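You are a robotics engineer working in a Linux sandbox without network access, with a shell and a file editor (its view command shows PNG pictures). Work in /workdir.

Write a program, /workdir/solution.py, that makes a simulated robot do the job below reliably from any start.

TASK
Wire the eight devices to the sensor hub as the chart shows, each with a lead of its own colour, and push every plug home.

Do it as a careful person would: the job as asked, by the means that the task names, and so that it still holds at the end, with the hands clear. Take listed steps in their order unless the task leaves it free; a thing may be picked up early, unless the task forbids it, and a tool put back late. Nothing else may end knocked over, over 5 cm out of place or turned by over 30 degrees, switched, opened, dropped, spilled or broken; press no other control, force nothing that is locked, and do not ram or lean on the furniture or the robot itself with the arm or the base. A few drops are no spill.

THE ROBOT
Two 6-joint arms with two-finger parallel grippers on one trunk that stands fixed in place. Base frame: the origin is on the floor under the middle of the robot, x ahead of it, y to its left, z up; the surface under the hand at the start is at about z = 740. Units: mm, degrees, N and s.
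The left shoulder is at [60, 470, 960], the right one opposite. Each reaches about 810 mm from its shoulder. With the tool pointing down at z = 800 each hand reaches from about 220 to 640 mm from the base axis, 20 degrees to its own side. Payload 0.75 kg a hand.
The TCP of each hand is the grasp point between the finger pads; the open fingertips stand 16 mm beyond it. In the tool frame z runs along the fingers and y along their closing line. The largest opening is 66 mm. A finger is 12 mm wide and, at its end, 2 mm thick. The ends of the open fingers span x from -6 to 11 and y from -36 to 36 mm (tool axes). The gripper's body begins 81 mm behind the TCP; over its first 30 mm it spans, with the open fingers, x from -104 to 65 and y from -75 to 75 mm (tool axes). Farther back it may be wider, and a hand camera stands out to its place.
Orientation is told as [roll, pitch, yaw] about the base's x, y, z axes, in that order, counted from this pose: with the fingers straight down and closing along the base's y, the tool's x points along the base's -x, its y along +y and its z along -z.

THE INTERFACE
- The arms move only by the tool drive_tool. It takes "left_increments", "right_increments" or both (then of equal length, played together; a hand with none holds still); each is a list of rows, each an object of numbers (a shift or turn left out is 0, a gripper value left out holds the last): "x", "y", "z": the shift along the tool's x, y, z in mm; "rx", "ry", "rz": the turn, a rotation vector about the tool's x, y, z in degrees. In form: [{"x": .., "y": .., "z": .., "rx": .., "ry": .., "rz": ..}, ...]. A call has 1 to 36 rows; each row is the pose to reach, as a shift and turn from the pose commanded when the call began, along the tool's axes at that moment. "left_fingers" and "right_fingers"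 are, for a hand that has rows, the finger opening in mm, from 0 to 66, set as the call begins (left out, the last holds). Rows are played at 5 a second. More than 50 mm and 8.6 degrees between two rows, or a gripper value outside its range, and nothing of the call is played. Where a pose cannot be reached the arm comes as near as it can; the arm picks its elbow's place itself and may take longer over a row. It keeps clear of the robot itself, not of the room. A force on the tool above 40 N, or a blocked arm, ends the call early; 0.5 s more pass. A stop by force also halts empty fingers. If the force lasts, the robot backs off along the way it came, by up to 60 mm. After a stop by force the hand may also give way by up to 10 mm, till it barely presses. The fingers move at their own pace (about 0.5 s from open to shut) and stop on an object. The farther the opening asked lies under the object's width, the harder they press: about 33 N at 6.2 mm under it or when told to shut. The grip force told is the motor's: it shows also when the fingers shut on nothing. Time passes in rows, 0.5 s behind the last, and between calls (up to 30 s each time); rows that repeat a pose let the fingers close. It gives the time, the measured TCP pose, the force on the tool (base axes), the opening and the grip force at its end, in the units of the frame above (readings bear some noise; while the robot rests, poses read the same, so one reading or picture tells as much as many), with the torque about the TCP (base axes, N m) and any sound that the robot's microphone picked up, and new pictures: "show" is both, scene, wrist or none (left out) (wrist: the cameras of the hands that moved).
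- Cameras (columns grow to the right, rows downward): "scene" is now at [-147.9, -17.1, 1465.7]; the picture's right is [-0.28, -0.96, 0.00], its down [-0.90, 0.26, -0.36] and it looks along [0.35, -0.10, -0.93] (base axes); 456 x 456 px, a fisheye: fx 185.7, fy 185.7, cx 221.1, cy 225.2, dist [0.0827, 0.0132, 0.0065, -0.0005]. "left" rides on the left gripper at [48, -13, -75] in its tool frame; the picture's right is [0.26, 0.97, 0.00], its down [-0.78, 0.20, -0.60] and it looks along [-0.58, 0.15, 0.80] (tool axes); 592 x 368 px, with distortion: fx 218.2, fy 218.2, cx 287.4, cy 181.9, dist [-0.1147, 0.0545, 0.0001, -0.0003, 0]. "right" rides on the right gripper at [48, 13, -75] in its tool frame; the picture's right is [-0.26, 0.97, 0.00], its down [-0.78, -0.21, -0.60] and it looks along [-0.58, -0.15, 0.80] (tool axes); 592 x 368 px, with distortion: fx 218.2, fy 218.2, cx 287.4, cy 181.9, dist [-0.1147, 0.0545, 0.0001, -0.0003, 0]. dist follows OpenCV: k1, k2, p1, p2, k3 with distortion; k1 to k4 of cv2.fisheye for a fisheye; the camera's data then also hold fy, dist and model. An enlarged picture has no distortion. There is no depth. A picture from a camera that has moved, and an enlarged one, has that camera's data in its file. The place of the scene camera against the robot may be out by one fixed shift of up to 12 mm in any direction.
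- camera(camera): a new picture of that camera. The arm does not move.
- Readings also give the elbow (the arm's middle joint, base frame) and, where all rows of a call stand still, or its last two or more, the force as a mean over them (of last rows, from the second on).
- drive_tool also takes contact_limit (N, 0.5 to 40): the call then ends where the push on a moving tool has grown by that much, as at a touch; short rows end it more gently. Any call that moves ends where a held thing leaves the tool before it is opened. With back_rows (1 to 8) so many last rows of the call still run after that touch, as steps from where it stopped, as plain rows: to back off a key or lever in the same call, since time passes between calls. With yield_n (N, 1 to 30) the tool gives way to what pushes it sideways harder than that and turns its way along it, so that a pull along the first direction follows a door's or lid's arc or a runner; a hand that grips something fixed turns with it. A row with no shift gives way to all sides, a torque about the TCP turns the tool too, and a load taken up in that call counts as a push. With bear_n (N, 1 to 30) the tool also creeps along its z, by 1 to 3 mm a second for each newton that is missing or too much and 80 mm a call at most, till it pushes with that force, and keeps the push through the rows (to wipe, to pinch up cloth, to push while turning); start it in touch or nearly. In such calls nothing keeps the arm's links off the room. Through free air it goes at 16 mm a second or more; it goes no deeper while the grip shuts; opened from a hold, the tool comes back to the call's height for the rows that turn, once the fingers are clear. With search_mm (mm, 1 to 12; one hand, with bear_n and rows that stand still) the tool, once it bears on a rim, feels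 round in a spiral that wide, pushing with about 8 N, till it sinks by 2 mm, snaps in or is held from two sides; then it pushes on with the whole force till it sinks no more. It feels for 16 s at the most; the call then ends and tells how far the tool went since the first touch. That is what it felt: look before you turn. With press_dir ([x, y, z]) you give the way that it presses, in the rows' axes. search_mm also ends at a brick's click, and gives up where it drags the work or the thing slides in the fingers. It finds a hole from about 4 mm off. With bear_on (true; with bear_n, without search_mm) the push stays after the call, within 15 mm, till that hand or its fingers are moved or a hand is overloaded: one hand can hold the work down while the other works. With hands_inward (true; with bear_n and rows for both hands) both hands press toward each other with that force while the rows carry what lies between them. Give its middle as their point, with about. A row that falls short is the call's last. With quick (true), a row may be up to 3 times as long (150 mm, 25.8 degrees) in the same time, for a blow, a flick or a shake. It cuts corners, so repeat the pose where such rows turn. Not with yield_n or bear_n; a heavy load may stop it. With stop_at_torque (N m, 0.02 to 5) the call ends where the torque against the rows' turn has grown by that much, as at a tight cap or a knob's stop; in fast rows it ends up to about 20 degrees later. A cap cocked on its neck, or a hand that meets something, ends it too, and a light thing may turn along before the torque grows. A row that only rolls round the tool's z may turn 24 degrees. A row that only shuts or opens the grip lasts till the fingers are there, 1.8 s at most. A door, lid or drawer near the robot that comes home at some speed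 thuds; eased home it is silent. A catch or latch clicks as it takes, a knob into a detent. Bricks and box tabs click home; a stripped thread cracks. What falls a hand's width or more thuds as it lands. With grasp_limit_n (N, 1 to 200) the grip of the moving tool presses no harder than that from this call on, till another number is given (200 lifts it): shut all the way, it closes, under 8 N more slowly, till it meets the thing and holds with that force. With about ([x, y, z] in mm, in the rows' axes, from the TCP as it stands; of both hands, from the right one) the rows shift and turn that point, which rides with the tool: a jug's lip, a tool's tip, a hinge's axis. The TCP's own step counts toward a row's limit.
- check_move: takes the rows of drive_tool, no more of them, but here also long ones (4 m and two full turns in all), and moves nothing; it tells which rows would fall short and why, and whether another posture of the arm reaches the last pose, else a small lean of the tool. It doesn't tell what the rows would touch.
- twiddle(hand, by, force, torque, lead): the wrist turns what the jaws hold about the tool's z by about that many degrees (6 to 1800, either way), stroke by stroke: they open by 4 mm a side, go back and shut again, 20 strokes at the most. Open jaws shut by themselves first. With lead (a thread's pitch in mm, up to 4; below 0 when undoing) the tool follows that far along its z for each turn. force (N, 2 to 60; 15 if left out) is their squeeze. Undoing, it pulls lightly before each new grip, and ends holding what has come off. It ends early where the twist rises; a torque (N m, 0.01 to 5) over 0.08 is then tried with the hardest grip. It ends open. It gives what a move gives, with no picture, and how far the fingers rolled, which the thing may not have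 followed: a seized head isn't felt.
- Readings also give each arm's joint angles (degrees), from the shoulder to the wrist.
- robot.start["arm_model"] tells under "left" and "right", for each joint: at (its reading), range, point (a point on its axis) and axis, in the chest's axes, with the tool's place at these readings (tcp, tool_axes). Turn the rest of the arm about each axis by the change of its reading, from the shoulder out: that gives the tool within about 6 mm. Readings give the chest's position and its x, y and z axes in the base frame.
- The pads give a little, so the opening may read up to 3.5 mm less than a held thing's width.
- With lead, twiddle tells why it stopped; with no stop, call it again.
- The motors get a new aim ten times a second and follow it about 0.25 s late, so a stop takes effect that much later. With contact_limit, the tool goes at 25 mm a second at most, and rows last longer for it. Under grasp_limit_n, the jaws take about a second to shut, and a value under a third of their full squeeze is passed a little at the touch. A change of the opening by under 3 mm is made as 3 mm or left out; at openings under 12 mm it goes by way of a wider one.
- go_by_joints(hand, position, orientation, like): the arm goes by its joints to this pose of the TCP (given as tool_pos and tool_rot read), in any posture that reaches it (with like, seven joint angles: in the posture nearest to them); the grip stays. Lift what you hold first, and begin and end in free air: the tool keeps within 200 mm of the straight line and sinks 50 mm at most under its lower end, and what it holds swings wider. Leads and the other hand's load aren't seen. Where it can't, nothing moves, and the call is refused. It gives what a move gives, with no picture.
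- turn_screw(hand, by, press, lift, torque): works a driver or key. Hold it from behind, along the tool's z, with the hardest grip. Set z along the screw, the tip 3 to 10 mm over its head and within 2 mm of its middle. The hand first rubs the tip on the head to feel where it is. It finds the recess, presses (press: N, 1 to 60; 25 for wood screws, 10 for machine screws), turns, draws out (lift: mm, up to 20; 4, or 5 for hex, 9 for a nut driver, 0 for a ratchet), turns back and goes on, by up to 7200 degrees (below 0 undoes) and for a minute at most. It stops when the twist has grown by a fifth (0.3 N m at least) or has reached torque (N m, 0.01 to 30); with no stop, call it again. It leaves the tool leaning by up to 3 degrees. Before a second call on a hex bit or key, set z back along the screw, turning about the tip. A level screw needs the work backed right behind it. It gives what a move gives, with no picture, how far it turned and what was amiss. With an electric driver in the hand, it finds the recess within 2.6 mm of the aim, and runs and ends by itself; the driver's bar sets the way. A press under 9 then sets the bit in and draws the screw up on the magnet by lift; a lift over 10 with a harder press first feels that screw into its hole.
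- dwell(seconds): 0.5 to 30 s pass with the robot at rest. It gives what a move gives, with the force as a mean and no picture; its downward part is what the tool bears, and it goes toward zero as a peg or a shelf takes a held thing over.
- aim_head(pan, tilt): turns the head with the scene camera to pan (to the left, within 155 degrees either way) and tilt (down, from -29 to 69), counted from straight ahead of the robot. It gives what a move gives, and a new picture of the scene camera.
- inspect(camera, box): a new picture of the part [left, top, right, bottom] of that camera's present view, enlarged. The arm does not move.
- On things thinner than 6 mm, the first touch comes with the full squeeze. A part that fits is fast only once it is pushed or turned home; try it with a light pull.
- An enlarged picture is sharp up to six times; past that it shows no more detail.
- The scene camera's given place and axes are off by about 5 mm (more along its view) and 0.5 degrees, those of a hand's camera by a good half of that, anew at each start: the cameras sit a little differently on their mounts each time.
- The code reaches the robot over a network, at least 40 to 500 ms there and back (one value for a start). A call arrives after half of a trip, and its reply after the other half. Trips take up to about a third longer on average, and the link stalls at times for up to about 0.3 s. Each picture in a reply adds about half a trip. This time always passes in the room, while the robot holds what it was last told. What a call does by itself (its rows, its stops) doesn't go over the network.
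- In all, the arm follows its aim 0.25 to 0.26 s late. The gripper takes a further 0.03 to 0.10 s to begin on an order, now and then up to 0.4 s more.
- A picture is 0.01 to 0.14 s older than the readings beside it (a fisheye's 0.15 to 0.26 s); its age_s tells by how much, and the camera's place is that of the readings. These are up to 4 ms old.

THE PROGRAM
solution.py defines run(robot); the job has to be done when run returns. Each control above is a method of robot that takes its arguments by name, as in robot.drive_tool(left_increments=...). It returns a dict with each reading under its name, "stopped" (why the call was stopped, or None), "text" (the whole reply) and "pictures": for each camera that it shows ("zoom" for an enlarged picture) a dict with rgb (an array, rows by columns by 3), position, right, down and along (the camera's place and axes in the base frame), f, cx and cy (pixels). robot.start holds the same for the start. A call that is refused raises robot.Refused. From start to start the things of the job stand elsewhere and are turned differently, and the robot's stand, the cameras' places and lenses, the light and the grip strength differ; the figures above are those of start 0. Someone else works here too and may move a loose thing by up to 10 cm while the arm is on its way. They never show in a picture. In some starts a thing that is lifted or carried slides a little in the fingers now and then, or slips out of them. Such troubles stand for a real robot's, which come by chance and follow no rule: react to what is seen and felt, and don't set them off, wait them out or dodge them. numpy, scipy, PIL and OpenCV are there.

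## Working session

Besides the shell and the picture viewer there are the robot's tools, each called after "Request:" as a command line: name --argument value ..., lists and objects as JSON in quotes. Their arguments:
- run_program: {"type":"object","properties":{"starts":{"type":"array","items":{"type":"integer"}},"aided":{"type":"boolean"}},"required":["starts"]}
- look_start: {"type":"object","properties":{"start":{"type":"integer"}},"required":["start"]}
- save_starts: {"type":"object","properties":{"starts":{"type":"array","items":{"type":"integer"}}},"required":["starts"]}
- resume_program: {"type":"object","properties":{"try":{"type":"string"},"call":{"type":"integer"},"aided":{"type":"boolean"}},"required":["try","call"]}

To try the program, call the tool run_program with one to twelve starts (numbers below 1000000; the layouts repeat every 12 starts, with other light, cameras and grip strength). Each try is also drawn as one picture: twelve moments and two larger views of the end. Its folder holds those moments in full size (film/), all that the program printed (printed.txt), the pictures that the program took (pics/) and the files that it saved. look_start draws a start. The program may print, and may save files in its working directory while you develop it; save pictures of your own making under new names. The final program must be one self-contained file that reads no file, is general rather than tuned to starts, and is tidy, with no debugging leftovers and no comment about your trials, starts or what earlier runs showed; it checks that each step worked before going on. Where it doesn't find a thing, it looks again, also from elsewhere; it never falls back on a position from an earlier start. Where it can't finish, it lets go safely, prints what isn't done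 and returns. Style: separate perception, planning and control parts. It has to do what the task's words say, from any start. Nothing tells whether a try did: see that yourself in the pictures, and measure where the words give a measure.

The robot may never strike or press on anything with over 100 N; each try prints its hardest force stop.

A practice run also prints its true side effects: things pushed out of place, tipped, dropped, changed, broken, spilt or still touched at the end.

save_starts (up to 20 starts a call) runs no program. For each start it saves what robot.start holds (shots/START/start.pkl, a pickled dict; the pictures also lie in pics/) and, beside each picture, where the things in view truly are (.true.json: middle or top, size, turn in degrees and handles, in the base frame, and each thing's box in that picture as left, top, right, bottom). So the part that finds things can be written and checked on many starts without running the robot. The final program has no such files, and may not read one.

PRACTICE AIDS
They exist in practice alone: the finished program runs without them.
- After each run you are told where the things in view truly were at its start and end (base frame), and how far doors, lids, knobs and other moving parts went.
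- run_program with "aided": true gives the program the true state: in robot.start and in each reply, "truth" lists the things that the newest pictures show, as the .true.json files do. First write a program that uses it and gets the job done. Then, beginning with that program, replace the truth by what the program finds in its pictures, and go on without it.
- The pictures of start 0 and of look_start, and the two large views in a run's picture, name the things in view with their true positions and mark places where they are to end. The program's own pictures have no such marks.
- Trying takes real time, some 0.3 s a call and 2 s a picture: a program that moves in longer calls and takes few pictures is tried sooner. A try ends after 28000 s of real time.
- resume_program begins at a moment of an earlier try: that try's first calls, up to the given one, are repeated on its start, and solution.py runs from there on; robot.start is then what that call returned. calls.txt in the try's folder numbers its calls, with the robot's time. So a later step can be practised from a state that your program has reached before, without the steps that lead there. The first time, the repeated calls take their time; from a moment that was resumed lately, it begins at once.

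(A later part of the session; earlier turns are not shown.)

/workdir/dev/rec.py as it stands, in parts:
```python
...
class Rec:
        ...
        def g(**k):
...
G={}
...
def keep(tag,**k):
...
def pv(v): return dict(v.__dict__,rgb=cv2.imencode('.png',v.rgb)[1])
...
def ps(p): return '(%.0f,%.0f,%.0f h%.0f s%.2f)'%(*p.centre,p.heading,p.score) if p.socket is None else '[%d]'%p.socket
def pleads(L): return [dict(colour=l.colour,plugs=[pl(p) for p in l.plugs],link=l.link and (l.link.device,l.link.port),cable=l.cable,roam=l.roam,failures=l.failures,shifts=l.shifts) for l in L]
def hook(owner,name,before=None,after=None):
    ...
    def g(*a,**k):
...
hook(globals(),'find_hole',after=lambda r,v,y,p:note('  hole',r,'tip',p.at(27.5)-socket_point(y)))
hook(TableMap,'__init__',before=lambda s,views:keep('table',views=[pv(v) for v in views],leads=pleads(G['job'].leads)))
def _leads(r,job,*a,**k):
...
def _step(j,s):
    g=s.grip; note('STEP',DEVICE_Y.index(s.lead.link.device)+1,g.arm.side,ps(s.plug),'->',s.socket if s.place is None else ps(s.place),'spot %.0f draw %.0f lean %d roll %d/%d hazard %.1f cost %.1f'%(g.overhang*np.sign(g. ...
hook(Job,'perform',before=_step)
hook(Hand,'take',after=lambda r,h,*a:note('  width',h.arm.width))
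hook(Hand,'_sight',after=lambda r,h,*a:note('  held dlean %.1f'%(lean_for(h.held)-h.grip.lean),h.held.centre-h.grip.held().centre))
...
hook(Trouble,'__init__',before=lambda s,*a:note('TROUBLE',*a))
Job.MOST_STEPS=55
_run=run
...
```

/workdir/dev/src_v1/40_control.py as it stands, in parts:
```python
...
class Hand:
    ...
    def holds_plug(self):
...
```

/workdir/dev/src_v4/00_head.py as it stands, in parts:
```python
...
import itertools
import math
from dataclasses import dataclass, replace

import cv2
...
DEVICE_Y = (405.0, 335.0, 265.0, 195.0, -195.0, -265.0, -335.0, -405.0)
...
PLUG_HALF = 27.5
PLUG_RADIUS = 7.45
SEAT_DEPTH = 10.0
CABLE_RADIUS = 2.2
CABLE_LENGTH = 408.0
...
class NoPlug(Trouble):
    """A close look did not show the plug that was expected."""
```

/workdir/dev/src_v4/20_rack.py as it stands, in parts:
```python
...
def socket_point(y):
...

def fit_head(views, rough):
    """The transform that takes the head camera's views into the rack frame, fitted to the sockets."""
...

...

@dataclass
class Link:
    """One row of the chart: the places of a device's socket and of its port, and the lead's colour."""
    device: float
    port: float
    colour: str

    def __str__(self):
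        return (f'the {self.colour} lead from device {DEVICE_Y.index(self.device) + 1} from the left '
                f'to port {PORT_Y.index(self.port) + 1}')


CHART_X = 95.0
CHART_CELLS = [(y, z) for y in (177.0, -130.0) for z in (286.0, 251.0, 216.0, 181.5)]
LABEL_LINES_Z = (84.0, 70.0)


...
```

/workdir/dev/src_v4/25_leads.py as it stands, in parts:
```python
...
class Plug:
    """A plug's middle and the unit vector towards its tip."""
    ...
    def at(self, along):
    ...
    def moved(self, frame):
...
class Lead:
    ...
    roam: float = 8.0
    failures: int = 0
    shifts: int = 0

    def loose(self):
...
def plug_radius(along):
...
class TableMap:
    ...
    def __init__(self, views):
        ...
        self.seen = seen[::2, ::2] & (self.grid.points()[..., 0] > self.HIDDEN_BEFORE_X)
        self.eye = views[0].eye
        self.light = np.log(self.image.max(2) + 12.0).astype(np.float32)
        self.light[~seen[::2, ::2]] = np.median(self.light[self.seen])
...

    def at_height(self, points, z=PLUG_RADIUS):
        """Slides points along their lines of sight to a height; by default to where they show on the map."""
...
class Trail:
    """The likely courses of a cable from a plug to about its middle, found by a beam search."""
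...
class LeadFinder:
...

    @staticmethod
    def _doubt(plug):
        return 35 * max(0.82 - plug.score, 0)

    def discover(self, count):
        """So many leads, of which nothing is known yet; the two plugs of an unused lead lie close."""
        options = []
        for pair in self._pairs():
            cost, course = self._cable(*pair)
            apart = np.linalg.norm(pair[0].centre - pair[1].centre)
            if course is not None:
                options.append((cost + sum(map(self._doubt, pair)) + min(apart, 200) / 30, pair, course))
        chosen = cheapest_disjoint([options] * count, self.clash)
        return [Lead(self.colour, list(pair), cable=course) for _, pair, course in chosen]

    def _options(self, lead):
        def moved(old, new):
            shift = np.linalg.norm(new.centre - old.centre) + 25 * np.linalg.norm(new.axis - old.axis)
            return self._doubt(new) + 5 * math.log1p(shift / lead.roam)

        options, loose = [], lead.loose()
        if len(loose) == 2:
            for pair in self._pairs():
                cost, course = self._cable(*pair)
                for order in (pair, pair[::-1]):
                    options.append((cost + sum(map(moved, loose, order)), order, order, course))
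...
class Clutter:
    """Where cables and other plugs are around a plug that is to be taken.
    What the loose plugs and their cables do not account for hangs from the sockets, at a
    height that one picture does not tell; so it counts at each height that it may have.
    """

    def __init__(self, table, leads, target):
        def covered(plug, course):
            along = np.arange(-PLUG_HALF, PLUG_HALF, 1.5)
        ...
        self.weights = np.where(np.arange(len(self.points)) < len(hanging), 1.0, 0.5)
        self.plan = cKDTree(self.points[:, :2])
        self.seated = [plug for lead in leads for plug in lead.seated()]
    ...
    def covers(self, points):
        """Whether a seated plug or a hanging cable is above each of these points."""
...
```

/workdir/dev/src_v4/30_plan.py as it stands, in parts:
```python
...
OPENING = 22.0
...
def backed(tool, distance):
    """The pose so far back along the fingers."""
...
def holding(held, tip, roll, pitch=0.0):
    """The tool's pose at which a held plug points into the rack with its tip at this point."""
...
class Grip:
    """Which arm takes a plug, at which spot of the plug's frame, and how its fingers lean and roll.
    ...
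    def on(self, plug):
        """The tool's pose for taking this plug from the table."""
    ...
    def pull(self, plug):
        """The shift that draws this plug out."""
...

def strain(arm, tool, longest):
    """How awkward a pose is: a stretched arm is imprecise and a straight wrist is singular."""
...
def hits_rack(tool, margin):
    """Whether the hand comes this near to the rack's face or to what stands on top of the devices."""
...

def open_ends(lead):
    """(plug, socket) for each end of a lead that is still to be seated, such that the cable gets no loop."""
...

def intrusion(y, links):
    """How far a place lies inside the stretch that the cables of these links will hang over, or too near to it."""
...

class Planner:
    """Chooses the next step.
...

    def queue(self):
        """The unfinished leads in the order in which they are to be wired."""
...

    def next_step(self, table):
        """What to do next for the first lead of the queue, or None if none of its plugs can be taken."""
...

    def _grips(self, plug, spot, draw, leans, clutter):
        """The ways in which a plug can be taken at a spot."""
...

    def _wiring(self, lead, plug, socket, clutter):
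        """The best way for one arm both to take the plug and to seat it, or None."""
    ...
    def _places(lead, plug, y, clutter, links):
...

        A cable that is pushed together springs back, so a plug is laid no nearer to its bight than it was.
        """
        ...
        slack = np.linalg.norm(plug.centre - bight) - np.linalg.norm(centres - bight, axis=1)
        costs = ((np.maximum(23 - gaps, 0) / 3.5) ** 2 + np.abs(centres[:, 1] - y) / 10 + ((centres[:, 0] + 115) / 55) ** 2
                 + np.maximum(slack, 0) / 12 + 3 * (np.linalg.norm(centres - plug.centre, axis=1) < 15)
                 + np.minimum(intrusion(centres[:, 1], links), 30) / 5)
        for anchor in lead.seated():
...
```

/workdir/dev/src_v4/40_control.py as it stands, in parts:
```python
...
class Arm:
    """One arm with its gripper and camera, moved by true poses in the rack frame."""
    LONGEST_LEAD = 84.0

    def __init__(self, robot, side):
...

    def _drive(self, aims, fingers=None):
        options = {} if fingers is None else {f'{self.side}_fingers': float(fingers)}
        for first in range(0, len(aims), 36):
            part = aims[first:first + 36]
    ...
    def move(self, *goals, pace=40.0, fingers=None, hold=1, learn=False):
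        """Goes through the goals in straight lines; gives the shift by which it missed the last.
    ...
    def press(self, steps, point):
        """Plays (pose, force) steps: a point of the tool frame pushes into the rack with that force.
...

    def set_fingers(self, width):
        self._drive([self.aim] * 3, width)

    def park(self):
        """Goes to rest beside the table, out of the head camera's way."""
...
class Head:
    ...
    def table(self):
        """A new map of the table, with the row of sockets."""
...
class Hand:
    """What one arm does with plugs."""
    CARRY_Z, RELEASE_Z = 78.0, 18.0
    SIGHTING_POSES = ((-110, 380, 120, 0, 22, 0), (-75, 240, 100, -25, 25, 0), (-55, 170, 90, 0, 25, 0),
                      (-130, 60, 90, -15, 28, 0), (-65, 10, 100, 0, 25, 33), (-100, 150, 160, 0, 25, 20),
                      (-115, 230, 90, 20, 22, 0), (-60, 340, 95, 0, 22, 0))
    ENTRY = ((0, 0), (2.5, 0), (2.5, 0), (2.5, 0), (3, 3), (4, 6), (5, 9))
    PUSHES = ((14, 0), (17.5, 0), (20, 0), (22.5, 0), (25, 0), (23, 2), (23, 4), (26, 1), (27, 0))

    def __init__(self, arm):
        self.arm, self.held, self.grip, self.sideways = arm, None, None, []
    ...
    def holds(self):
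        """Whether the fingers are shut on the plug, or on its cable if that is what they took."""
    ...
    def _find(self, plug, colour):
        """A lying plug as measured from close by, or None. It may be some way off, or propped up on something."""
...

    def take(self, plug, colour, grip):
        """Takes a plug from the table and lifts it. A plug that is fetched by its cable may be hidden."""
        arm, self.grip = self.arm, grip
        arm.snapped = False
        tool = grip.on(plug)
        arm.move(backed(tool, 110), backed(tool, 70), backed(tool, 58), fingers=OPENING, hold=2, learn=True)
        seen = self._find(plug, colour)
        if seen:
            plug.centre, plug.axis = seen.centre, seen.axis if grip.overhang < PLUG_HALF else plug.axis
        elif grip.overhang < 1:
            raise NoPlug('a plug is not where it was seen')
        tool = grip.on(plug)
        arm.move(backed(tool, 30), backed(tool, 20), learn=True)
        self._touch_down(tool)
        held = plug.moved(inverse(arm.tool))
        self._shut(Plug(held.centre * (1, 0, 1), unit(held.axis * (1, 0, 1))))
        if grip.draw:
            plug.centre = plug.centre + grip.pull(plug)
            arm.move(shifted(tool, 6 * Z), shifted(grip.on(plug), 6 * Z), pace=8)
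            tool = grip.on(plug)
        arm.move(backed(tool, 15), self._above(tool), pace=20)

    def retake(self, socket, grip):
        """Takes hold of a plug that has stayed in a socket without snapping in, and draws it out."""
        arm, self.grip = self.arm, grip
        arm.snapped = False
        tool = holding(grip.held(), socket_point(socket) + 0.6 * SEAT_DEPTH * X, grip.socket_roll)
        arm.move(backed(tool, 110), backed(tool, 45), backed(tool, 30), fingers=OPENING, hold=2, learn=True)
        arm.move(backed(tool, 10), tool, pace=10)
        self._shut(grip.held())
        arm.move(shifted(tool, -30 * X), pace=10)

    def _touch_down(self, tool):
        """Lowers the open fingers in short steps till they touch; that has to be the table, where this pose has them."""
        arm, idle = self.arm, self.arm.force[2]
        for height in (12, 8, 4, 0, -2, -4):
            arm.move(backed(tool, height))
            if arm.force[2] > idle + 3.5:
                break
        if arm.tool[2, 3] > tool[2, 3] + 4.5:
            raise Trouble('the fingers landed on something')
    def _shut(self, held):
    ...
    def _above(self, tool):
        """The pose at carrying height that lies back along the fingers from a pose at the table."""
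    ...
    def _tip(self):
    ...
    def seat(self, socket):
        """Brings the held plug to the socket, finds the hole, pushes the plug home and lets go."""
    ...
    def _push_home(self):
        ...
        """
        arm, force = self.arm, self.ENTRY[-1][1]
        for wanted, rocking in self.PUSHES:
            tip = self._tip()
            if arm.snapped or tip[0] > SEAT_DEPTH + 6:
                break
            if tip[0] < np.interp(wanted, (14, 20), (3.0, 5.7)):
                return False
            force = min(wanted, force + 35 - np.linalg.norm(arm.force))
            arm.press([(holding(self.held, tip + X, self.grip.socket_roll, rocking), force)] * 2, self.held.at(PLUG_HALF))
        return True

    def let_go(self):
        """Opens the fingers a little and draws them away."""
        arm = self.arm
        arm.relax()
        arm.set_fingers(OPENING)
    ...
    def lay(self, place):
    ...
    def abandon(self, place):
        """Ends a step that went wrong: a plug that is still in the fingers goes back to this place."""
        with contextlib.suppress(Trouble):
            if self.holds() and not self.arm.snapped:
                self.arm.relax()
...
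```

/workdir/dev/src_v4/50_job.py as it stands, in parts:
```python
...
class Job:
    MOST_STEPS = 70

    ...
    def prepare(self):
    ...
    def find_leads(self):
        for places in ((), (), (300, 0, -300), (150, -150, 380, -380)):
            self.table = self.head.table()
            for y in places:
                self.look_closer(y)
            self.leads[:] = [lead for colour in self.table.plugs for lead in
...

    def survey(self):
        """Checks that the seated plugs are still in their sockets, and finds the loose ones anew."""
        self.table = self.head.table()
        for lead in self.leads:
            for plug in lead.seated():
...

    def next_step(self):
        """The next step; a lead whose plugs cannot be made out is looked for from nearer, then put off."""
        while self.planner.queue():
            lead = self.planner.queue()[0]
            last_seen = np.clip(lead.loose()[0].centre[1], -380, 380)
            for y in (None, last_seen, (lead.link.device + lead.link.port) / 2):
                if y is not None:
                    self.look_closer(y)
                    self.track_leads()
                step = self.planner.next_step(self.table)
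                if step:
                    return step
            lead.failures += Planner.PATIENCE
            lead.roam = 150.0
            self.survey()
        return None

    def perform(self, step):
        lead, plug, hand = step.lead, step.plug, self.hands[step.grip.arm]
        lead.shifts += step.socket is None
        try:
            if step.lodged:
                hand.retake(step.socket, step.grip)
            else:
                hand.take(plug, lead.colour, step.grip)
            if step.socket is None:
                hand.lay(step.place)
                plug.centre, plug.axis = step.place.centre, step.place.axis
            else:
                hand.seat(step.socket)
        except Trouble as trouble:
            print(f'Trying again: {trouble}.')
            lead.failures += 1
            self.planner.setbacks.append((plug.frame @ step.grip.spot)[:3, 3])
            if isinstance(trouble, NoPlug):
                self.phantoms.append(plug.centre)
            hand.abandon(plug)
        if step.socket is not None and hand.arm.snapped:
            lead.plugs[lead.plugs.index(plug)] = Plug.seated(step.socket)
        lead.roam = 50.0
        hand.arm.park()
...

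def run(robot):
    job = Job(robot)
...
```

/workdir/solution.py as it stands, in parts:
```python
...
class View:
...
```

View /tmp/a.png

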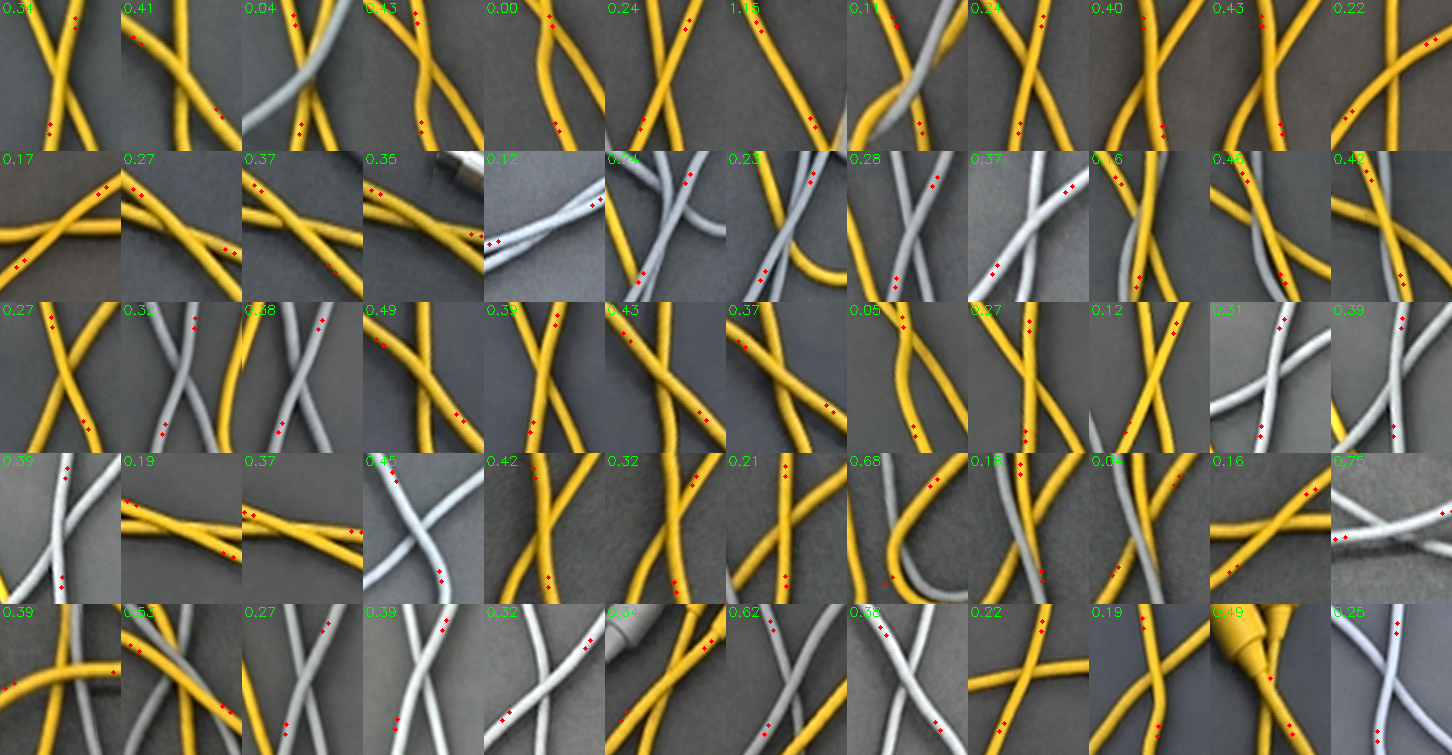

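```bash
cd /workdir; python - <<'E'
def sub(path, old, new, count=1):
    s=open(path).read(); assert s.count(old)>=1, (path, old); open(path,'w').write(s.replace(old,new,count))
sub('src/00_head.py','import math\n','import math\nfrom collections import Counter\n')
sub('src/00_head.py','SEAT_DEPTH = 10.0\n','SEAT_DEPTH = 10.0\n')

# rack: protrusion
sub('src/20_rack.py','def fit_head(','''def protrusion(views, y):
    """How far a plug seems to stand out of a socket, by the edge between its body and its darker collar."""
    step, collar_x = 0.25, -8.7
    along, around = np.arange(-24, -3, step), np.radians(np.linspace(-25, 25, 9))
    points = socket_point(y) + np.outer(along, X)[:, None] + PLUG_RADIUS * np.c_[0 * around, np.sin(around), np.cos(around)]
    for view in views[::-1]:
        colours, inside = view.sample(points)
        if inside.all():
            fall = -ndimage.gaussian_filter1d(np.log(colours.max(2) + 10.0).mean(1), 2.5, order=1) / step
            edges = along[(fall == ndimage.maximum_filter1d(fall, 13)) & (fall > 0.07) & (along < collar_x + 2)]
            return collar_x - edges[0] if len(edges) else SEAT_DEPTH
    return SEAT_DEPTH


def fit_head(''')

# leads
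sub('src/25_leads.py','''        self.eye = views[0].eye
''','''        self.views, self.eye = views, views[0].eye
''')
sub('src/25_leads.py','''    def at_height(self''','''    def protrusions(self, sockets):
        """For each of these sockets, how much farther than usual its plug stands out."""
        seen = [protrusion(self.views, y) for y in sockets]
        return np.array(seen) - np.median(seen + [0.0, 0.0])

    def _shade(self, course, k):
        """The least brightness along the middle of a cable about one point of its course."""
        index, steps = np.arange(len(course)) - k, np.linspace(-4, 4, 41)
        curve = np.polyfit(index[np.abs(index) < 8], course[np.abs(index) < 8], 2)
        offsets = np.array([a + b * steps / 4 for a, b in itertools.product(np.linspace(-2, 2, 9), repeat=2)])
        points = np.vander(steps, 3) @ curve + offsets[..., None] * np.cross(unit(curve[1]), Z)
        lines = np.log(max((colours.max(2) * inside for colours, inside in (view.sample(points) for view in self.views)), key=np.sum) + 10.0)
        return np.sort(lines[lines.mean(1).argmax()])[:8].mean()

    def upper_plug(self, lead):
        """The plug whose end of the cable lies on top where the cable crosses itself, or None.

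        The lower strand is shaded where it passes under.
        """
        course = lead.course(lead.plugs[0])
        nearness = np.triu(5 - np.linalg.norm(course[:, None] - course, axis=2), 15)
        if nearness.max() <= 0:
            return None
        return lead.plugs[np.argmax([self._shade(course, k) for k in np.unravel_index(nearness.argmax(), nearness.shape)])]

    def at_height(self''')
s=open('src/25_leads.py').read()
a=s.index("        def covered(plug, course):"); b=s.index("        self.plan = cKDTree(self.points")
s=s[:a]+'''        def near(points, reach):
            gaps, nearest = cKDTree(points).query(table.things)
            return gaps < np.broadcast_to(reach, len(points))[nearest]

        along = np.arange(-PLUG_HALF, PLUG_HALF, 1.5)
        on_plug, on_cable, own = np.zeros((3, len(table.things)), bool)
        axes = []
        for lead in leads:
            for plug in (plug for plug in lead.loose() if plug.score):
                on_plug |= near(plug.at(along), plug_radius(along) + 4)
                on_cable |= near(lead.course(plug)[:56], 5.5)
                if plug is target:
                    own = near(lead.course(plug)[:46], 5.5)
                else:
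                    axes.append(plug.at(along))
        hanging = table.things[~on_plug & ~on_cable]
        hanging = hanging[cKDTree(hanging).query_ball_point(hanging, 5.0, return_length=True) > 9]
        lowest, highest = np.interp(hanging[:, 0], (-150, -30), (3, 34)), np.interp(hanging[:, 0], (-260, -90), (16, 46))
        hanging = np.vstack([table.at_height(hanging, z) for z in np.linspace(lowest, highest, 3)])
        self.points = np.vstack([hanging, table.things[on_cable & ~on_plug & ~own], *axes])
        self.weights = np.where(np.arange(len(self.points)) < len(hanging), 1.0, 0.5)
'''+s[b:]
s=s.replace('''    height that one picture does not tell; so it counts at each height that it may have.
''','''    height that one picture does not tell; so it counts at each height that it may have.
    A loose plug counts by its axis alone, as it rolls away from a finger on its flank.
''')
s=s.replace("    failures: int = 0\n    shifts: int = 0\n","    failures: int = 0\n")
open('src/25_leads.py','w').write(s)

# plan
s=open('src/30_plan.py').read()
a=s.index("@dataclass\nclass Step:"); b=s.index("def strain(")
s=s[:a]+'''@dataclass
class Step:
    """One action on a plug.

    With a socket: 'seat' a loose plug in it, 'push' a seated one further in, or 'reseat' it.
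    With a place: 'lay' the plug there, or 'drag' its lead over the table towards it.
    """
    action: str
    lead: Lead
    plug: Plug
    grip: Grip
    socket: float = None
    place: Plug = None


'''+s[b:]
a=s.index("def open_ends("); b=s.index("def intrusion(")
s=s[:a]+'''def looped(lead):
    """Whether the cable would form a loop if its two loose plugs were drawn apart as they lie."""
    if len(lead.loose()) < 2 or lead.cable is None:
        return False
    right, left = sorted(lead.plugs, key=lambda plug: plug.centre[1])
    headings = np.r_[180, heading_of(-right.axis), heading_of(np.diff(lead.course(right), axis=0)), left.heading, 0]
    return wrap(np.diff(headings)).sum() > 0


def open_ends(lead):
    """(plug, socket) for each end of a lead that is still to be seated, such that the cable gets no loop."""
    taken = [plug.socket for plug in lead.seated()]
    sockets = sorted(y for y in (lead.link.device, lead.link.port) if y not in taken)
    return list(zip(sorted(lead.loose(), key=lambda plug: plug.centre[1], reverse=bool(looped(lead))), sockets))


def on_cable(course, k):
    """A point of a cable's course as a pose on the table, heading for the plug."""
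    return pose((*course[k, :2], 0), turn(heading_of(course[k - 2] - course[k + 2]) * Z))


def handholds(lead, plug, clutter):
    """(spot, draw) for each place at which a plug can be taken, first its middle, last far along its cable."""
    course = lead.course(plug)
    line = np.vstack([plug.at(np.arange(PLUG_HALF, -PLUG_HALF, -Trail.STRIDE)), course])
    covered = Trail.STRIDE * np.flatnonzero(clutter.covers(line))
    spots = [(pose(along * X), PLUG_HALF - along) for along in (0, 11, -9, -22)]
    spots += [(inverse(plug.frame) @ on_cable(course, k), 2 * PLUG_HALF + Trail.STRIDE * k)
              for k in (3, 6, 10, 15, 20, 27) if k + 2 < len(course)]
    return [(spot, max(covered[covered < from_tip] + 10, default=0.0)) for spot, from_tip in spots]


'''+s[b:]
a=s.index("class Planner:"); b=s.index("    def queue(self):")
s=s[:a]+'''def cheapest(steps):
    return min(steps, key=lambda step: step.grip.cost, default=None)


class Planner:
    """Chooses the next step.

    A wired cable hangs over the table, where fingers that reach for a plug would catch it.
    So the inner devices are wired first, and before that the other leads are laid out in
    lanes beside them, uncrossed and well back from the rack.
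    """
    PATIENCE, MOST_FAILURES = 4, 12
    MOST_TRIES = {'lay': 6, 'drag': 2, 'push': 2, 'reseat': 2}
    LANE_WIDTH, LANE_LEEWAY = 43.0, 15.0
    BIGHT_INDEX, BIGHT_X, REARMOST_X = 35, -280.0, -292.0
    NOT_HOME, COME_LOOSE = 1.7, 3.5

    def __init__(self, arms, leads):
        self.arms, self.leads = arms, leads
        self.setbacks, self.tries = [], Counter()

    def note(self, step):
        """Counts a step: those at a socket for that socket, the others for their lead."""
        self.tries[step.action, step.lead if step.socket is None else step.socket] += 1

    def _may(self, action, subject):
        return self.tries[action, subject] < self.MOST_TRIES[action]

'''+s[b:]
a=s.index("    def next_step(self, table):"); b=s.index("    def _grips(")
s=s[:a]+'''    def standing_out(self, table, limit):
        """(lead, plug, distance) for each seated plug that stands out of its socket by more than the limit."""
        seated = [(lead, plug) for lead in self.leads for plug in lead.seated()]
        distances = table.protrusions([plug.socket for _, plug in seated])
        return [(*entry, distance) for entry, distance in zip(seated, distances) if distance > limit]

    def mending(self, table):
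        """A step for a plug that is not home, or None. One that still holds is left till all are wired."""
        for lead, plug, distance in self.standing_out(table, self.COME_LOOSE if self.queue() else self.NOT_HOME):
            stuck = distance > self.COME_LOOSE and self.tries['push', plug.socket] > self.tries['reseat', plug.socket]
            action = 'reseat' if stuck else 'push'
            if self._may(action, plug.socket):
                grips = [Grip(arm, np.eye(4), 0.0, lean, 0.0) for arm in self.arms for lean in self.WIRING_LEANS]
                return cheapest(self._seatings(action, lead, plug, plug.socket, grips))
        return None

    def next_step(self, table):
        """What to do next for the first lead of the queue, or None if none of its plugs can be taken."""
        queue = self.queue()
        lead = queue[0]
        for step in () if lead.seated() else self._layings_out(table, queue):
            if step and step.grip.hazard < 4:
                return step
        for plug, socket in sorted(open_ends(lead), key=lambda end: -abs(end[0].centre[1] - end[1])):
            step = plug.score and self._advance(lead, plug, socket, Clutter(table, self.leads, plug))
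            if step:
                return step
        return None

    def _layings_out(self, table, queue):
        """Steps, or None in their place, that get the waiting leads ready; the most urgent first."""
        for side in (1, -1):
            for lead, lanes, links in self._lanes(queue, side):
                if lead.cable is not None:
                    if looped(lead) and self._may('lay', lead):
                        yield self._uncrossing(lead, table)
                    if self._may('drag', lead):
                        lane = np.mean([lanes.get(plug, plug.centre[1]) for plug in lead.plugs])
                        yield self._dragging(lead, table, lane, side, queue[:queue.index(lead)])
                for plug in reversed(lanes):
                    if plug.score and self._may('lay', lead):
                        step = self._laying(lead, plug, lanes[plug], Clutter(table, self.leads, plug), lambda y: intrusion(y, links))
                        yield step and side * (step.place.centre[1] - plug.centre[1]) > 9 and step

    def _lanes(self, queue, side):
        """(lead, lanes, links before it) for each waiting lead on one side, the outermost first.

        A plug gets a lane if it lies in the way of those links, or in the lane of a plug that does.
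        """
        result, last, crowded = [], -np.inf, False
        waiting = [lead for lead in queue if side * lead.link.device > 0 and not lead.seated() and lead.failures < self.PATIENCE]
        for lead in sorted(waiting, key=lambda lead: abs(lead.link.device)):
            lanes, links = {}, [other.link for other in queue[:queue.index(lead)]]
            for plug, _ in sorted(open_ends(lead), key=lambda end: side * end[1]) if links else ():
                edge = max(side * y for link in links for y in (link.device, link.port))
                y, lane = side * plug.centre[1], max(edge, last) + self.LANE_WIDTH
                crowded = intrusion(plug.centre[1], links) > 0 or (crowded and y < lane - self.LANE_LEEWAY)
                last = lane if crowded else max(last, min(y, lane + self.LANE_LEEWAY))
                if crowded:
                    lanes[plug] = side * lane
            result.insert(0, (lead, lanes, links))
        return result

    def _uncrossing(self, lead, table):
        """Lifts the plug of the upper strand over the other one; the lower would twist the two together."""
        plug = table.upper_plug(lead)
        if plug is None:
            return None
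        other, = (other.centre[1] for other in lead.plugs if other is not plug)
        way = np.sign(other - plug.centre[1])
        return self._laying(lead, plug, other + way * self.LANE_WIDTH, Clutter(table, self.leads, plug),
                            lambda y: np.where(way * (y - other) < 18, np.inf, 0.0))

    def _dragging(self, lead, table, lane, side, earlier):
        """Drags a lead by its bight back from the rack, and out into its lane, if it needs either."""
        bight = lead.cable[[self.BIGHT_INDEX, -1 - self.BIGHT_INDEX]].mean(0)
        entangled = any(other.cable is not None and cKDTree(other.cable).query(lead.cable)[0].min() < 8 for other in earlier)
        back, out = max(bight[0] - self.BIGHT_X, 0), side * (lane - bight[1])
        out *= bool(earlier) and out > (25 if entangled else 60)
        if back < 22 and not out:
            return None
        steps = []
        for plug in lead.plugs:
            course, clutter = lead.course(plug), Clutter(table, self.leads, plug)
            for k in (k for k in range(20, 41, 2) if course[k, 0] > self.REARMOST_X):
                spot = inverse(plug.frame) @ on_cable(course, k)
                goal = pose((max(course[k, 0] - back, self.REARMOST_X), course[k, 1] + side * out, 0)) @ inverse(spot)
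                place = Plug(PLUG_RADIUS * Z, X).moved(goal)
                cost = abs(k - 36) / 4 + 1.5 * (side * course[k, 1] < side * course[-1 - k, 1])
                steps += [Step('drag', lead, plug, replace(grip, cost=grip.cost + cost + strain(grip.arm, grip.on(place), 586)), place=place)
                          for grip in self._grips(plug, spot, 0.0, (0, 10), clutter)]
        return cheapest(step for step in steps if np.isfinite(step.grip.cost))

    def _advance(self, lead, plug, socket, clutter):
        """Seats the plug, unless it is safer to fetch it out into the open first."""
        grips = self._grips(plug, *handholds(lead, plug, clutter)[0], self.WIRING_LEANS, clutter)
        seating, allowed = cheapest(self._seatings('seat', lead, plug, socket, grips)), 2.0 + 0.3 * self.tries['lay', lead]
        if seating and seating.grip.hazard < allowed:
            return seating
        laying = self._laying(lead, plug, lead.link.device, clutter, np.zeros_like)
        return seating if seating and (not laying or seating.grip.hazard < laying.grip.hazard + allowed) else laying

'''+s[b:]
s=s.replace("    NOT_HOME, COME_LOOSE = 1.7, 3.5\n","    NOT_HOME, COME_LOOSE = 1.7, 3.5\n    WIRING_LEANS = (16, 19, 22, 25, 28, 32, 36)\n")
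a=s.index("    def _wiring("); b=s.index("        A cable that is pushed together")
s=s[:a]+'''    @staticmethod
    def _seatings(action, lead, plug, socket, grips):
        """The ways in which a plug that is held with one of these grips can be pushed into a socket."""
        for grip, roll in itertools.product(grips, (0, 8, 16, 23, 29, 35)):
            tool = holding(grip.held(), socket_point(socket) + SEAT_DEPTH * X, -grip.arm.sign * roll)
            cost = grip.cost + strain(grip.arm, tool, 570) + (roll / 25) ** 2 + ((grip.lean - 24) / 8) ** 2
            if np.isfinite(cost) and not hits_rack(tool, 2):
                chosen = replace(grip, socket_roll=-grip.arm.sign * roll, cost=cost, hazard=max(grip.hazard, cost - 8))
                yield Step(action, lead, plug, chosen, socket=socket)

    def _laying(self, lead, plug, y, clutter, unwanted):
        """The best way to take a plug, if need be by its cable, and to lay it at a free place near a lane, or None."""
        grips = [replace(grip, cost=grip.cost + math.sqrt(grip.overhang) / 3 + ((grip.lean - 12) / 16) ** 2)
                 for spot, draw in handholds(lead, plug, clutter) for grip in self._grips(plug, spot, draw, (0, 10, 18, 26, 34), clutter)]
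        places = self._places(lead, plug, y, clutter, unwanted)
        steps = [Step('lay', lead, plug, replace(grip, cost=grip.cost + cost + strain(arm, grip.on(place), 586)), place=place)
                 for arm in self.arms for grip in sorted((g for g in grips if g.arm is arm), key=lambda g: g.cost)[:4]
                 for cost, place in places if not hits_rack(grip.on(place), 7)]
        return cheapest(step for step in steps if np.isfinite(step.grip.cost))

    @staticmethod
    def _places(lead, plug, y, clutter, unwanted):
        """(cost, place) for the freest places near a lane, the best of each strip of the table.

'''+s[b:]
s=s.replace("np.maximum(23 - gaps, 0) / 3.5","np.maximum(26 - gaps, 0) / 3.5").replace("np.minimum(intrusion(centres[:, 1], links), 30) / 5","unwanted(centres[:, 1])")
s=s.replace("lambda y: intrusion(y, links))","\n                                            lambda y: np.minimum(intrusion(y, links), 30) / 5)").replace("plug), \n   ","plug),\n   ")
open('src/30_plan.py','w').write(s)

# control
p='src/40_control.py'
sub(p,'''    def _drive(self, aims, fingers=None):
        options = {} if fingers is None else {f'{self.side}_fingers': float(fingers)}
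''','''    def _drive(self, aims, fingers=None, squeeze=FULL_SQUEEZE):
        options = {} if fingers is None else {f'{self.side}_fingers': float(fingers), 'grasp_limit_n': squeeze}
''')
sub(p,"    LONGEST_LEAD = 84.0\n","    LONGEST_LEAD, FULL_SQUEEZE = 84.0, 200.0\n")
sub(p,'''    def set_fingers(self, width):
        self._drive([self.aim] * 3, width)''','''    def set_fingers(self, width, squeeze=FULL_SQUEEZE):
        self._drive([self.aim] * 3, width, squeeze)''')
s=open(p).read()
a=s.index("    def take(self"); b=s.index("    def _touch_down(")
s=s[:a]+'''    def take(self, plug, colour, grip):
        """Takes hold of a plug on the table. A plug that is fetched by its cable may be hidden.

        A cable is held so lightly that a wired one, if caught with it, slips before its plug comes out.
        """
        arm, self.grip = self.arm, grip
        tool = grip.on(plug)
        arm.move(backed(tool, 110), backed(tool, 70), backed(tool, 58), fingers=OPENING, hold=2, learn=True)
        seen = grip.overhang < 60 and self._find(plug, colour)
        if seen:
            plug.centre, plug.axis = seen.centre, seen.axis if grip.overhang < PLUG_HALF else plug.axis
        elif grip.overhang < 1:
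            raise NoPlug('a plug is not where it was seen')
        tool = grip.on(plug)
        arm.move(backed(tool, 30), backed(tool, 20), learn=True)
        self._touch_down(tool)
        held = plug.moved(inverse(arm.tool))
        self._shut(Plug(held.centre * (1, 0, 1), unit(held.axis * (1, 0, 1))))
        if arm.width < 11.5:
            arm.set_fingers(0, self.LIGHT_SQUEEZE)

    def lift(self, plug):
        """Lifts the plug that was taken, after drawing it out from under whatever covers it."""
        tool = self.grip.on(plug)
        if self.grip.draw:
            plug.centre = plug.centre + self.grip.pull(plug)
            self.arm.move(shifted(tool, 6 * Z), shifted(self.grip.on(plug), 6 * Z), pace=8)
            tool = self.grip.on(plug)
        self.arm.move(backed(tool, 15), self._above(tool), pace=20)

    def drag(self, place):
        """Drags the cable that was taken low over the table and lets go."""
        start, goal = shifted(self.arm.tool, 12 * Z), shifted(self.grip.on(place), 12 * Z)
        self.arm.move(start, shifted(goal, (start[0, 3] - goal[0, 3]) * X), goal, pace=15)
        self.let_go()

    def take_seated(self, socket, grip):
        """Takes hold of a plug that sits in a socket, but not all the way."""
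        self.grip = grip
        tool = holding(grip.held(), socket_point(socket) + 0.7 * SEAT_DEPTH * X, grip.socket_roll)
        self.arm.move(backed(tool, 110), backed(tool, 45), backed(tool, 30), fingers=OPENING, hold=2, learn=True)
        self.arm.move(backed(tool, 20), backed(tool, 12), pace=10, learn=True)
        self.arm.move(tool, pace=10)
        self._shut(grip.held())

    def push(self):
        """Pushes the plug that was taken in its socket home and lets go."""
        for force in self.FIRM_PUSHES:
            self._push(force)
        self.let_go()

    def draw_out(self):
        """Pulls the plug that was taken in its socket straight out."""
        self.arm.press([(self.arm.tool, -force) for force in (5, 10, 15)], self.held.at(PLUG_HALF))
        self.arm.move(shifted(self.arm.tool, -30 * X), pace=10)

'''+s[b:]
s=s.replace('''        arm, force = self.arm, self.ENTRY[-1][1]
        for wanted, rocking in self.PUSHES:
            tip = self._tip()
            if arm.snapped or tip[0] > SEAT_DEPTH + 6:
                break
            if tip[0] < np.interp(wanted, (14, 20), (3.0, 5.7)):
                return False
            force = min(wanted, force + 35 - np.linalg.norm(arm.force))
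            arm.press([(holding(self.held, tip + X, self.grip.socket_roll, rocking), force)] * 2, self.held.at(PLUG_HALF))
        return True
''','''        arm, force = self.arm, self.ENTRY[-1][1]
        for wanted, rocking in self.PUSHES:
            depth = self._tip()[0]
            if arm.snapped or depth > SEAT_DEPTH + 6:
                break
            if depth < np.interp(wanted, (14, 20), (3.0, 5.7)):
                return False
            force = min(wanted, force + 35 - np.linalg.norm(arm.force))
            self._push(force, rocking)
        return True

    def _push(self, force, rocking=0.0):
        tool = holding(self.held, self._tip() + X, self.grip.socket_roll, rocking)
        self.arm.press([(tool, force)] * 2, self.held.at(PLUG_HALF))
''')
s=s.replace("    CARRY_Z, RELEASE_Z = 78.0, 18.0\n","    CARRY_Z, RELEASE_Z = 78.0, 18.0\n    LIGHT_SQUEEZE = 5.0\n")
s=s.replace("(26, 1), (27, 0))\n","(26, 1), (27, 0))\n    FIRM_PUSHES = (6, 12, 17, 21)\n")
open(p,'w').write(s)

# job
s=open('src/50_job.py').read()
a=s.index("    def next_step(self):"); b=s.index("def run(robot)")
s=s[:a]+'''    def next_step(self):
        """The next step; a lead whose plugs cannot be made out is looked for from nearer, then put off."""
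        while not (step := self.planner.mending(self.table)) and self.planner.queue():
            lead = self.planner.queue()[0]
            last_seen = np.clip(lead.loose()[0].centre[1], -380, 380)
            for y in (None, last_seen, (lead.link.device + lead.link.port) / 2):
                if y is not None:
                    self.look_closer(y)
                    self.track_leads()
                if step := self.planner.next_step(self.table):
                    return step
            lead.failures += Planner.PATIENCE
            lead.roam = 150.0
            self.survey()
        return step

    @staticmethod
    def carry_out(step, hand):
        if step.plug.socket is None:
            hand.take(step.plug, step.lead.colour, step.grip)
        else:
            hand.take_seated(step.socket, step.grip)
        if step.action == 'push':
            hand.push()
        elif step.action == 'reseat':
            hand.draw_out()
            hand.seat(step.socket)
        elif step.action == 'seat':
            hand.lift(step.plug)
            hand.seat(step.socket)
        elif step.action == 'lay':
            hand.lift(step.plug)
            hand.lay(step.place)
            step.plug.centre, step.plug.axis = step.place.centre, step.place.axis
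        else:
            hand.drag(step.place)

    def perform(self, step):
        """Carries out a step, then looks at what came of it."""
        lead, plug, hand = step.lead, step.plug, self.hands[step.grip.arm]
        self.planner.note(step)
        hand.arm.snapped = False
        try:
            self.carry_out(step, hand)
        except Trouble as trouble:
            print(f'Trying again: {trouble}.')
            lead.failures += 1
            self.planner.setbacks.append((plug.frame @ step.grip.spot)[:3, 3])
            if isinstance(trouble, NoPlug):
                self.phantoms.append(plug.centre)
            hand.abandon(plug if step.action in ('seat', 'lay') else None)
        hand.arm.park()
        self.table = self.head.table()
        if step.action == 'seat' and (hand.arm.snapped or self.table.holds_plug(step.socket)):
            lead.plugs[lead.plugs.index(plug)] = Plug.seated(step.socket)
        lead.roam = 50.0
        self.take_stock()

    def work(self):
        self.prepare()
        self.find_leads()
        for _ in range(self.MOST_STEPS):
            step = self.next_step()
            if step is None:
                return
            self.perform(step)

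    def report(self):
        unfinished = [lead for lead, _, _ in self.planner.standing_out(self.table, Planner.COME_LOOSE)] if self.leads else []
        done = [lead.link for lead in self.leads if not lead.loose() and lead not in unfinished]
        for link in self.links:
            if link not in done:
                print(f'Not done: {link}.')
        print(f'{len(done)} of {len(DEVICE_Y)} devices are wired.')


'''+s[b:]
s=s.replace('''    def survey(self):
        """Checks that the seated plugs are still in their sockets, and finds the loose ones anew."""
        self.table = self.head.table()
''','''    def take_stock(self):
        """Checks on the map that the seated plugs are still in their sockets, and finds the loose ones anew."""
''').replace("            self.survey()\n","            self.table = self.head.table()\n            self.take_stock()\n").replace("MOST_STEPS = 70","MOST_STEPS = 90")
open('src/50_job.py','w').write(s)
sub('src/25_leads.py','''    def protrusions(self''','''    def holds_plug(self, socket):
        return socket not in self.empty_sockets and protrusion(self.views, socket) < SEAT_DEPTH

    def protrusions(self''')
sub(p,'''a plug that is still in the fingers goes back to this place."""''','''a plug that is still in the fingers goes back to this place, if one is given."""''')
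sub(p,"if self.holds() and not self.arm.snapped:","if place and self.holds() and not self.arm.snapped:")

s=open('dev/rec.py').read()
s=s.replace(",shifts=l.shifts","").replace("note('STEP',DEVICE_Y","note('STEP',s.action,DEVICE_Y").replace(",'LODGED' if s.lodged else ''","")
s=s.replace("keep('table',views=[pv(v) for v in views],","keep('table',truth=[r.get('truth') for _,_,r in G['robot'].log[-3:]],views=[pv(v) for v in views],")
s=s.replace("hook(Hand,'take',after=lambda r,h,*a:note('  width',h.arm.width))","hook(Hand,'take',after=lambda r,h,*a:note('  width',h.arm.width,G['robot'].last[h.arm.side+'_grasp_force']))\nhook(Planner,'standing_out',after=lambda r,p,t,l:r and note('OUT',[(q.socket,round(d,1)) for _,q,d in r]))")
s=s.replace("Job.MOST_STEPS=55","Job.MOST_STEPS=70")
open('dev/rec.py','w').write(s)
E
bash dev/mk.sh dev/rec.py; python -m py_compile solution.py; cat dev/mock2.py; python --version
```

```text
exec(open('dev/mock.py').read().split("if __name__")[0])
from scipy.interpolate import CubicHermiteSpline
class FakeTable:
    def __init__(s,leads):
        s.eye=np.array([-650,20,740.]); pts=[]; s.empty_sockets=set(); s.plugs={}
        for l in leads:
            a,b=l.plugs; A,B=a.at(-27.5),b.at(-27.5)
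            for m in np.arange(100,1500,10):
                c=CubicHermiteSpline([0,1],[A,B],[-a.axis*m,b.axis*m])(np.linspace(0,1,300)); L=np.r_[0,np.cumsum(np.linalg.norm(np.diff(c,axis=0),axis=1))]
                if L[-1]>408: break
            t=np.arange(4,L[-1]-2,4.); c=np.c_[[np.interp(t,L,c[:,k]) for k in range(3)]].T
            c[:,2]=np.maximum(np.interp(t,[0,170],[a.centre[2],3]),np.interp(L[-1]-t,[0,170],[b.centre[2],3])); l.cable=s.at_height(c)
            pts+=[l.cable+d for d in (0,1.5*Y,-1.5*Y,2*X)]
            for p in l.loose(): pts+=[p.at(np.arange(-20,20,1.5))+direction(p.heading+90)*d for d in(-7,-3,0,3,7)]
        s.things=np.vstack(pts); s.things=s.things[s.things[:,0]<-14]
    at_height=TableMap.at_height
sol.fit_plug=lambda v,g,*a:Plug(g.centre,g.axis,.8); sol.find_hole=lambda *a:np.zeros(2); sol.looks_like=lambda *a:True
Arm.look=lambda s,*a:None
Head.table=lambda s:FakeTable(job.leads); Job.prepare=lambda s:None; Job.find_leads=lambda s:s.survey(); Job.look_closer=lambda s,y:print('CLOSER',y)
w=Job.perform
def perform(s,st):
    g=st.grip; R.minb=99; R.maxj=0; y=st.plug.centre[1]; w(s,st)
    print('%s %s%d/%d/%d h%.0f c%.0f b%.0f'%('W%d'%st.socket if st.place is None else 'S%d>%d,%d@%d'%(y,*st.place.centre[:2],g.overhang),g.arm.side[0].upper(),g.lean,abs(g.roll),abs(g.socket_roll),g.hazard,g.cost,R.minb),end='; ')
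Job.perform=perform
for n in range(int(sys.argv[1]),int(sys.argv[2])):
    R,job,base=make(n); job.planner.leads=job.leads; t=time.time(); print('\nlayout',n); job.work(); job.report(); print(R.rows,R.calls,'%.0fs'%(time.time()-t))
Python 3.13.15
```

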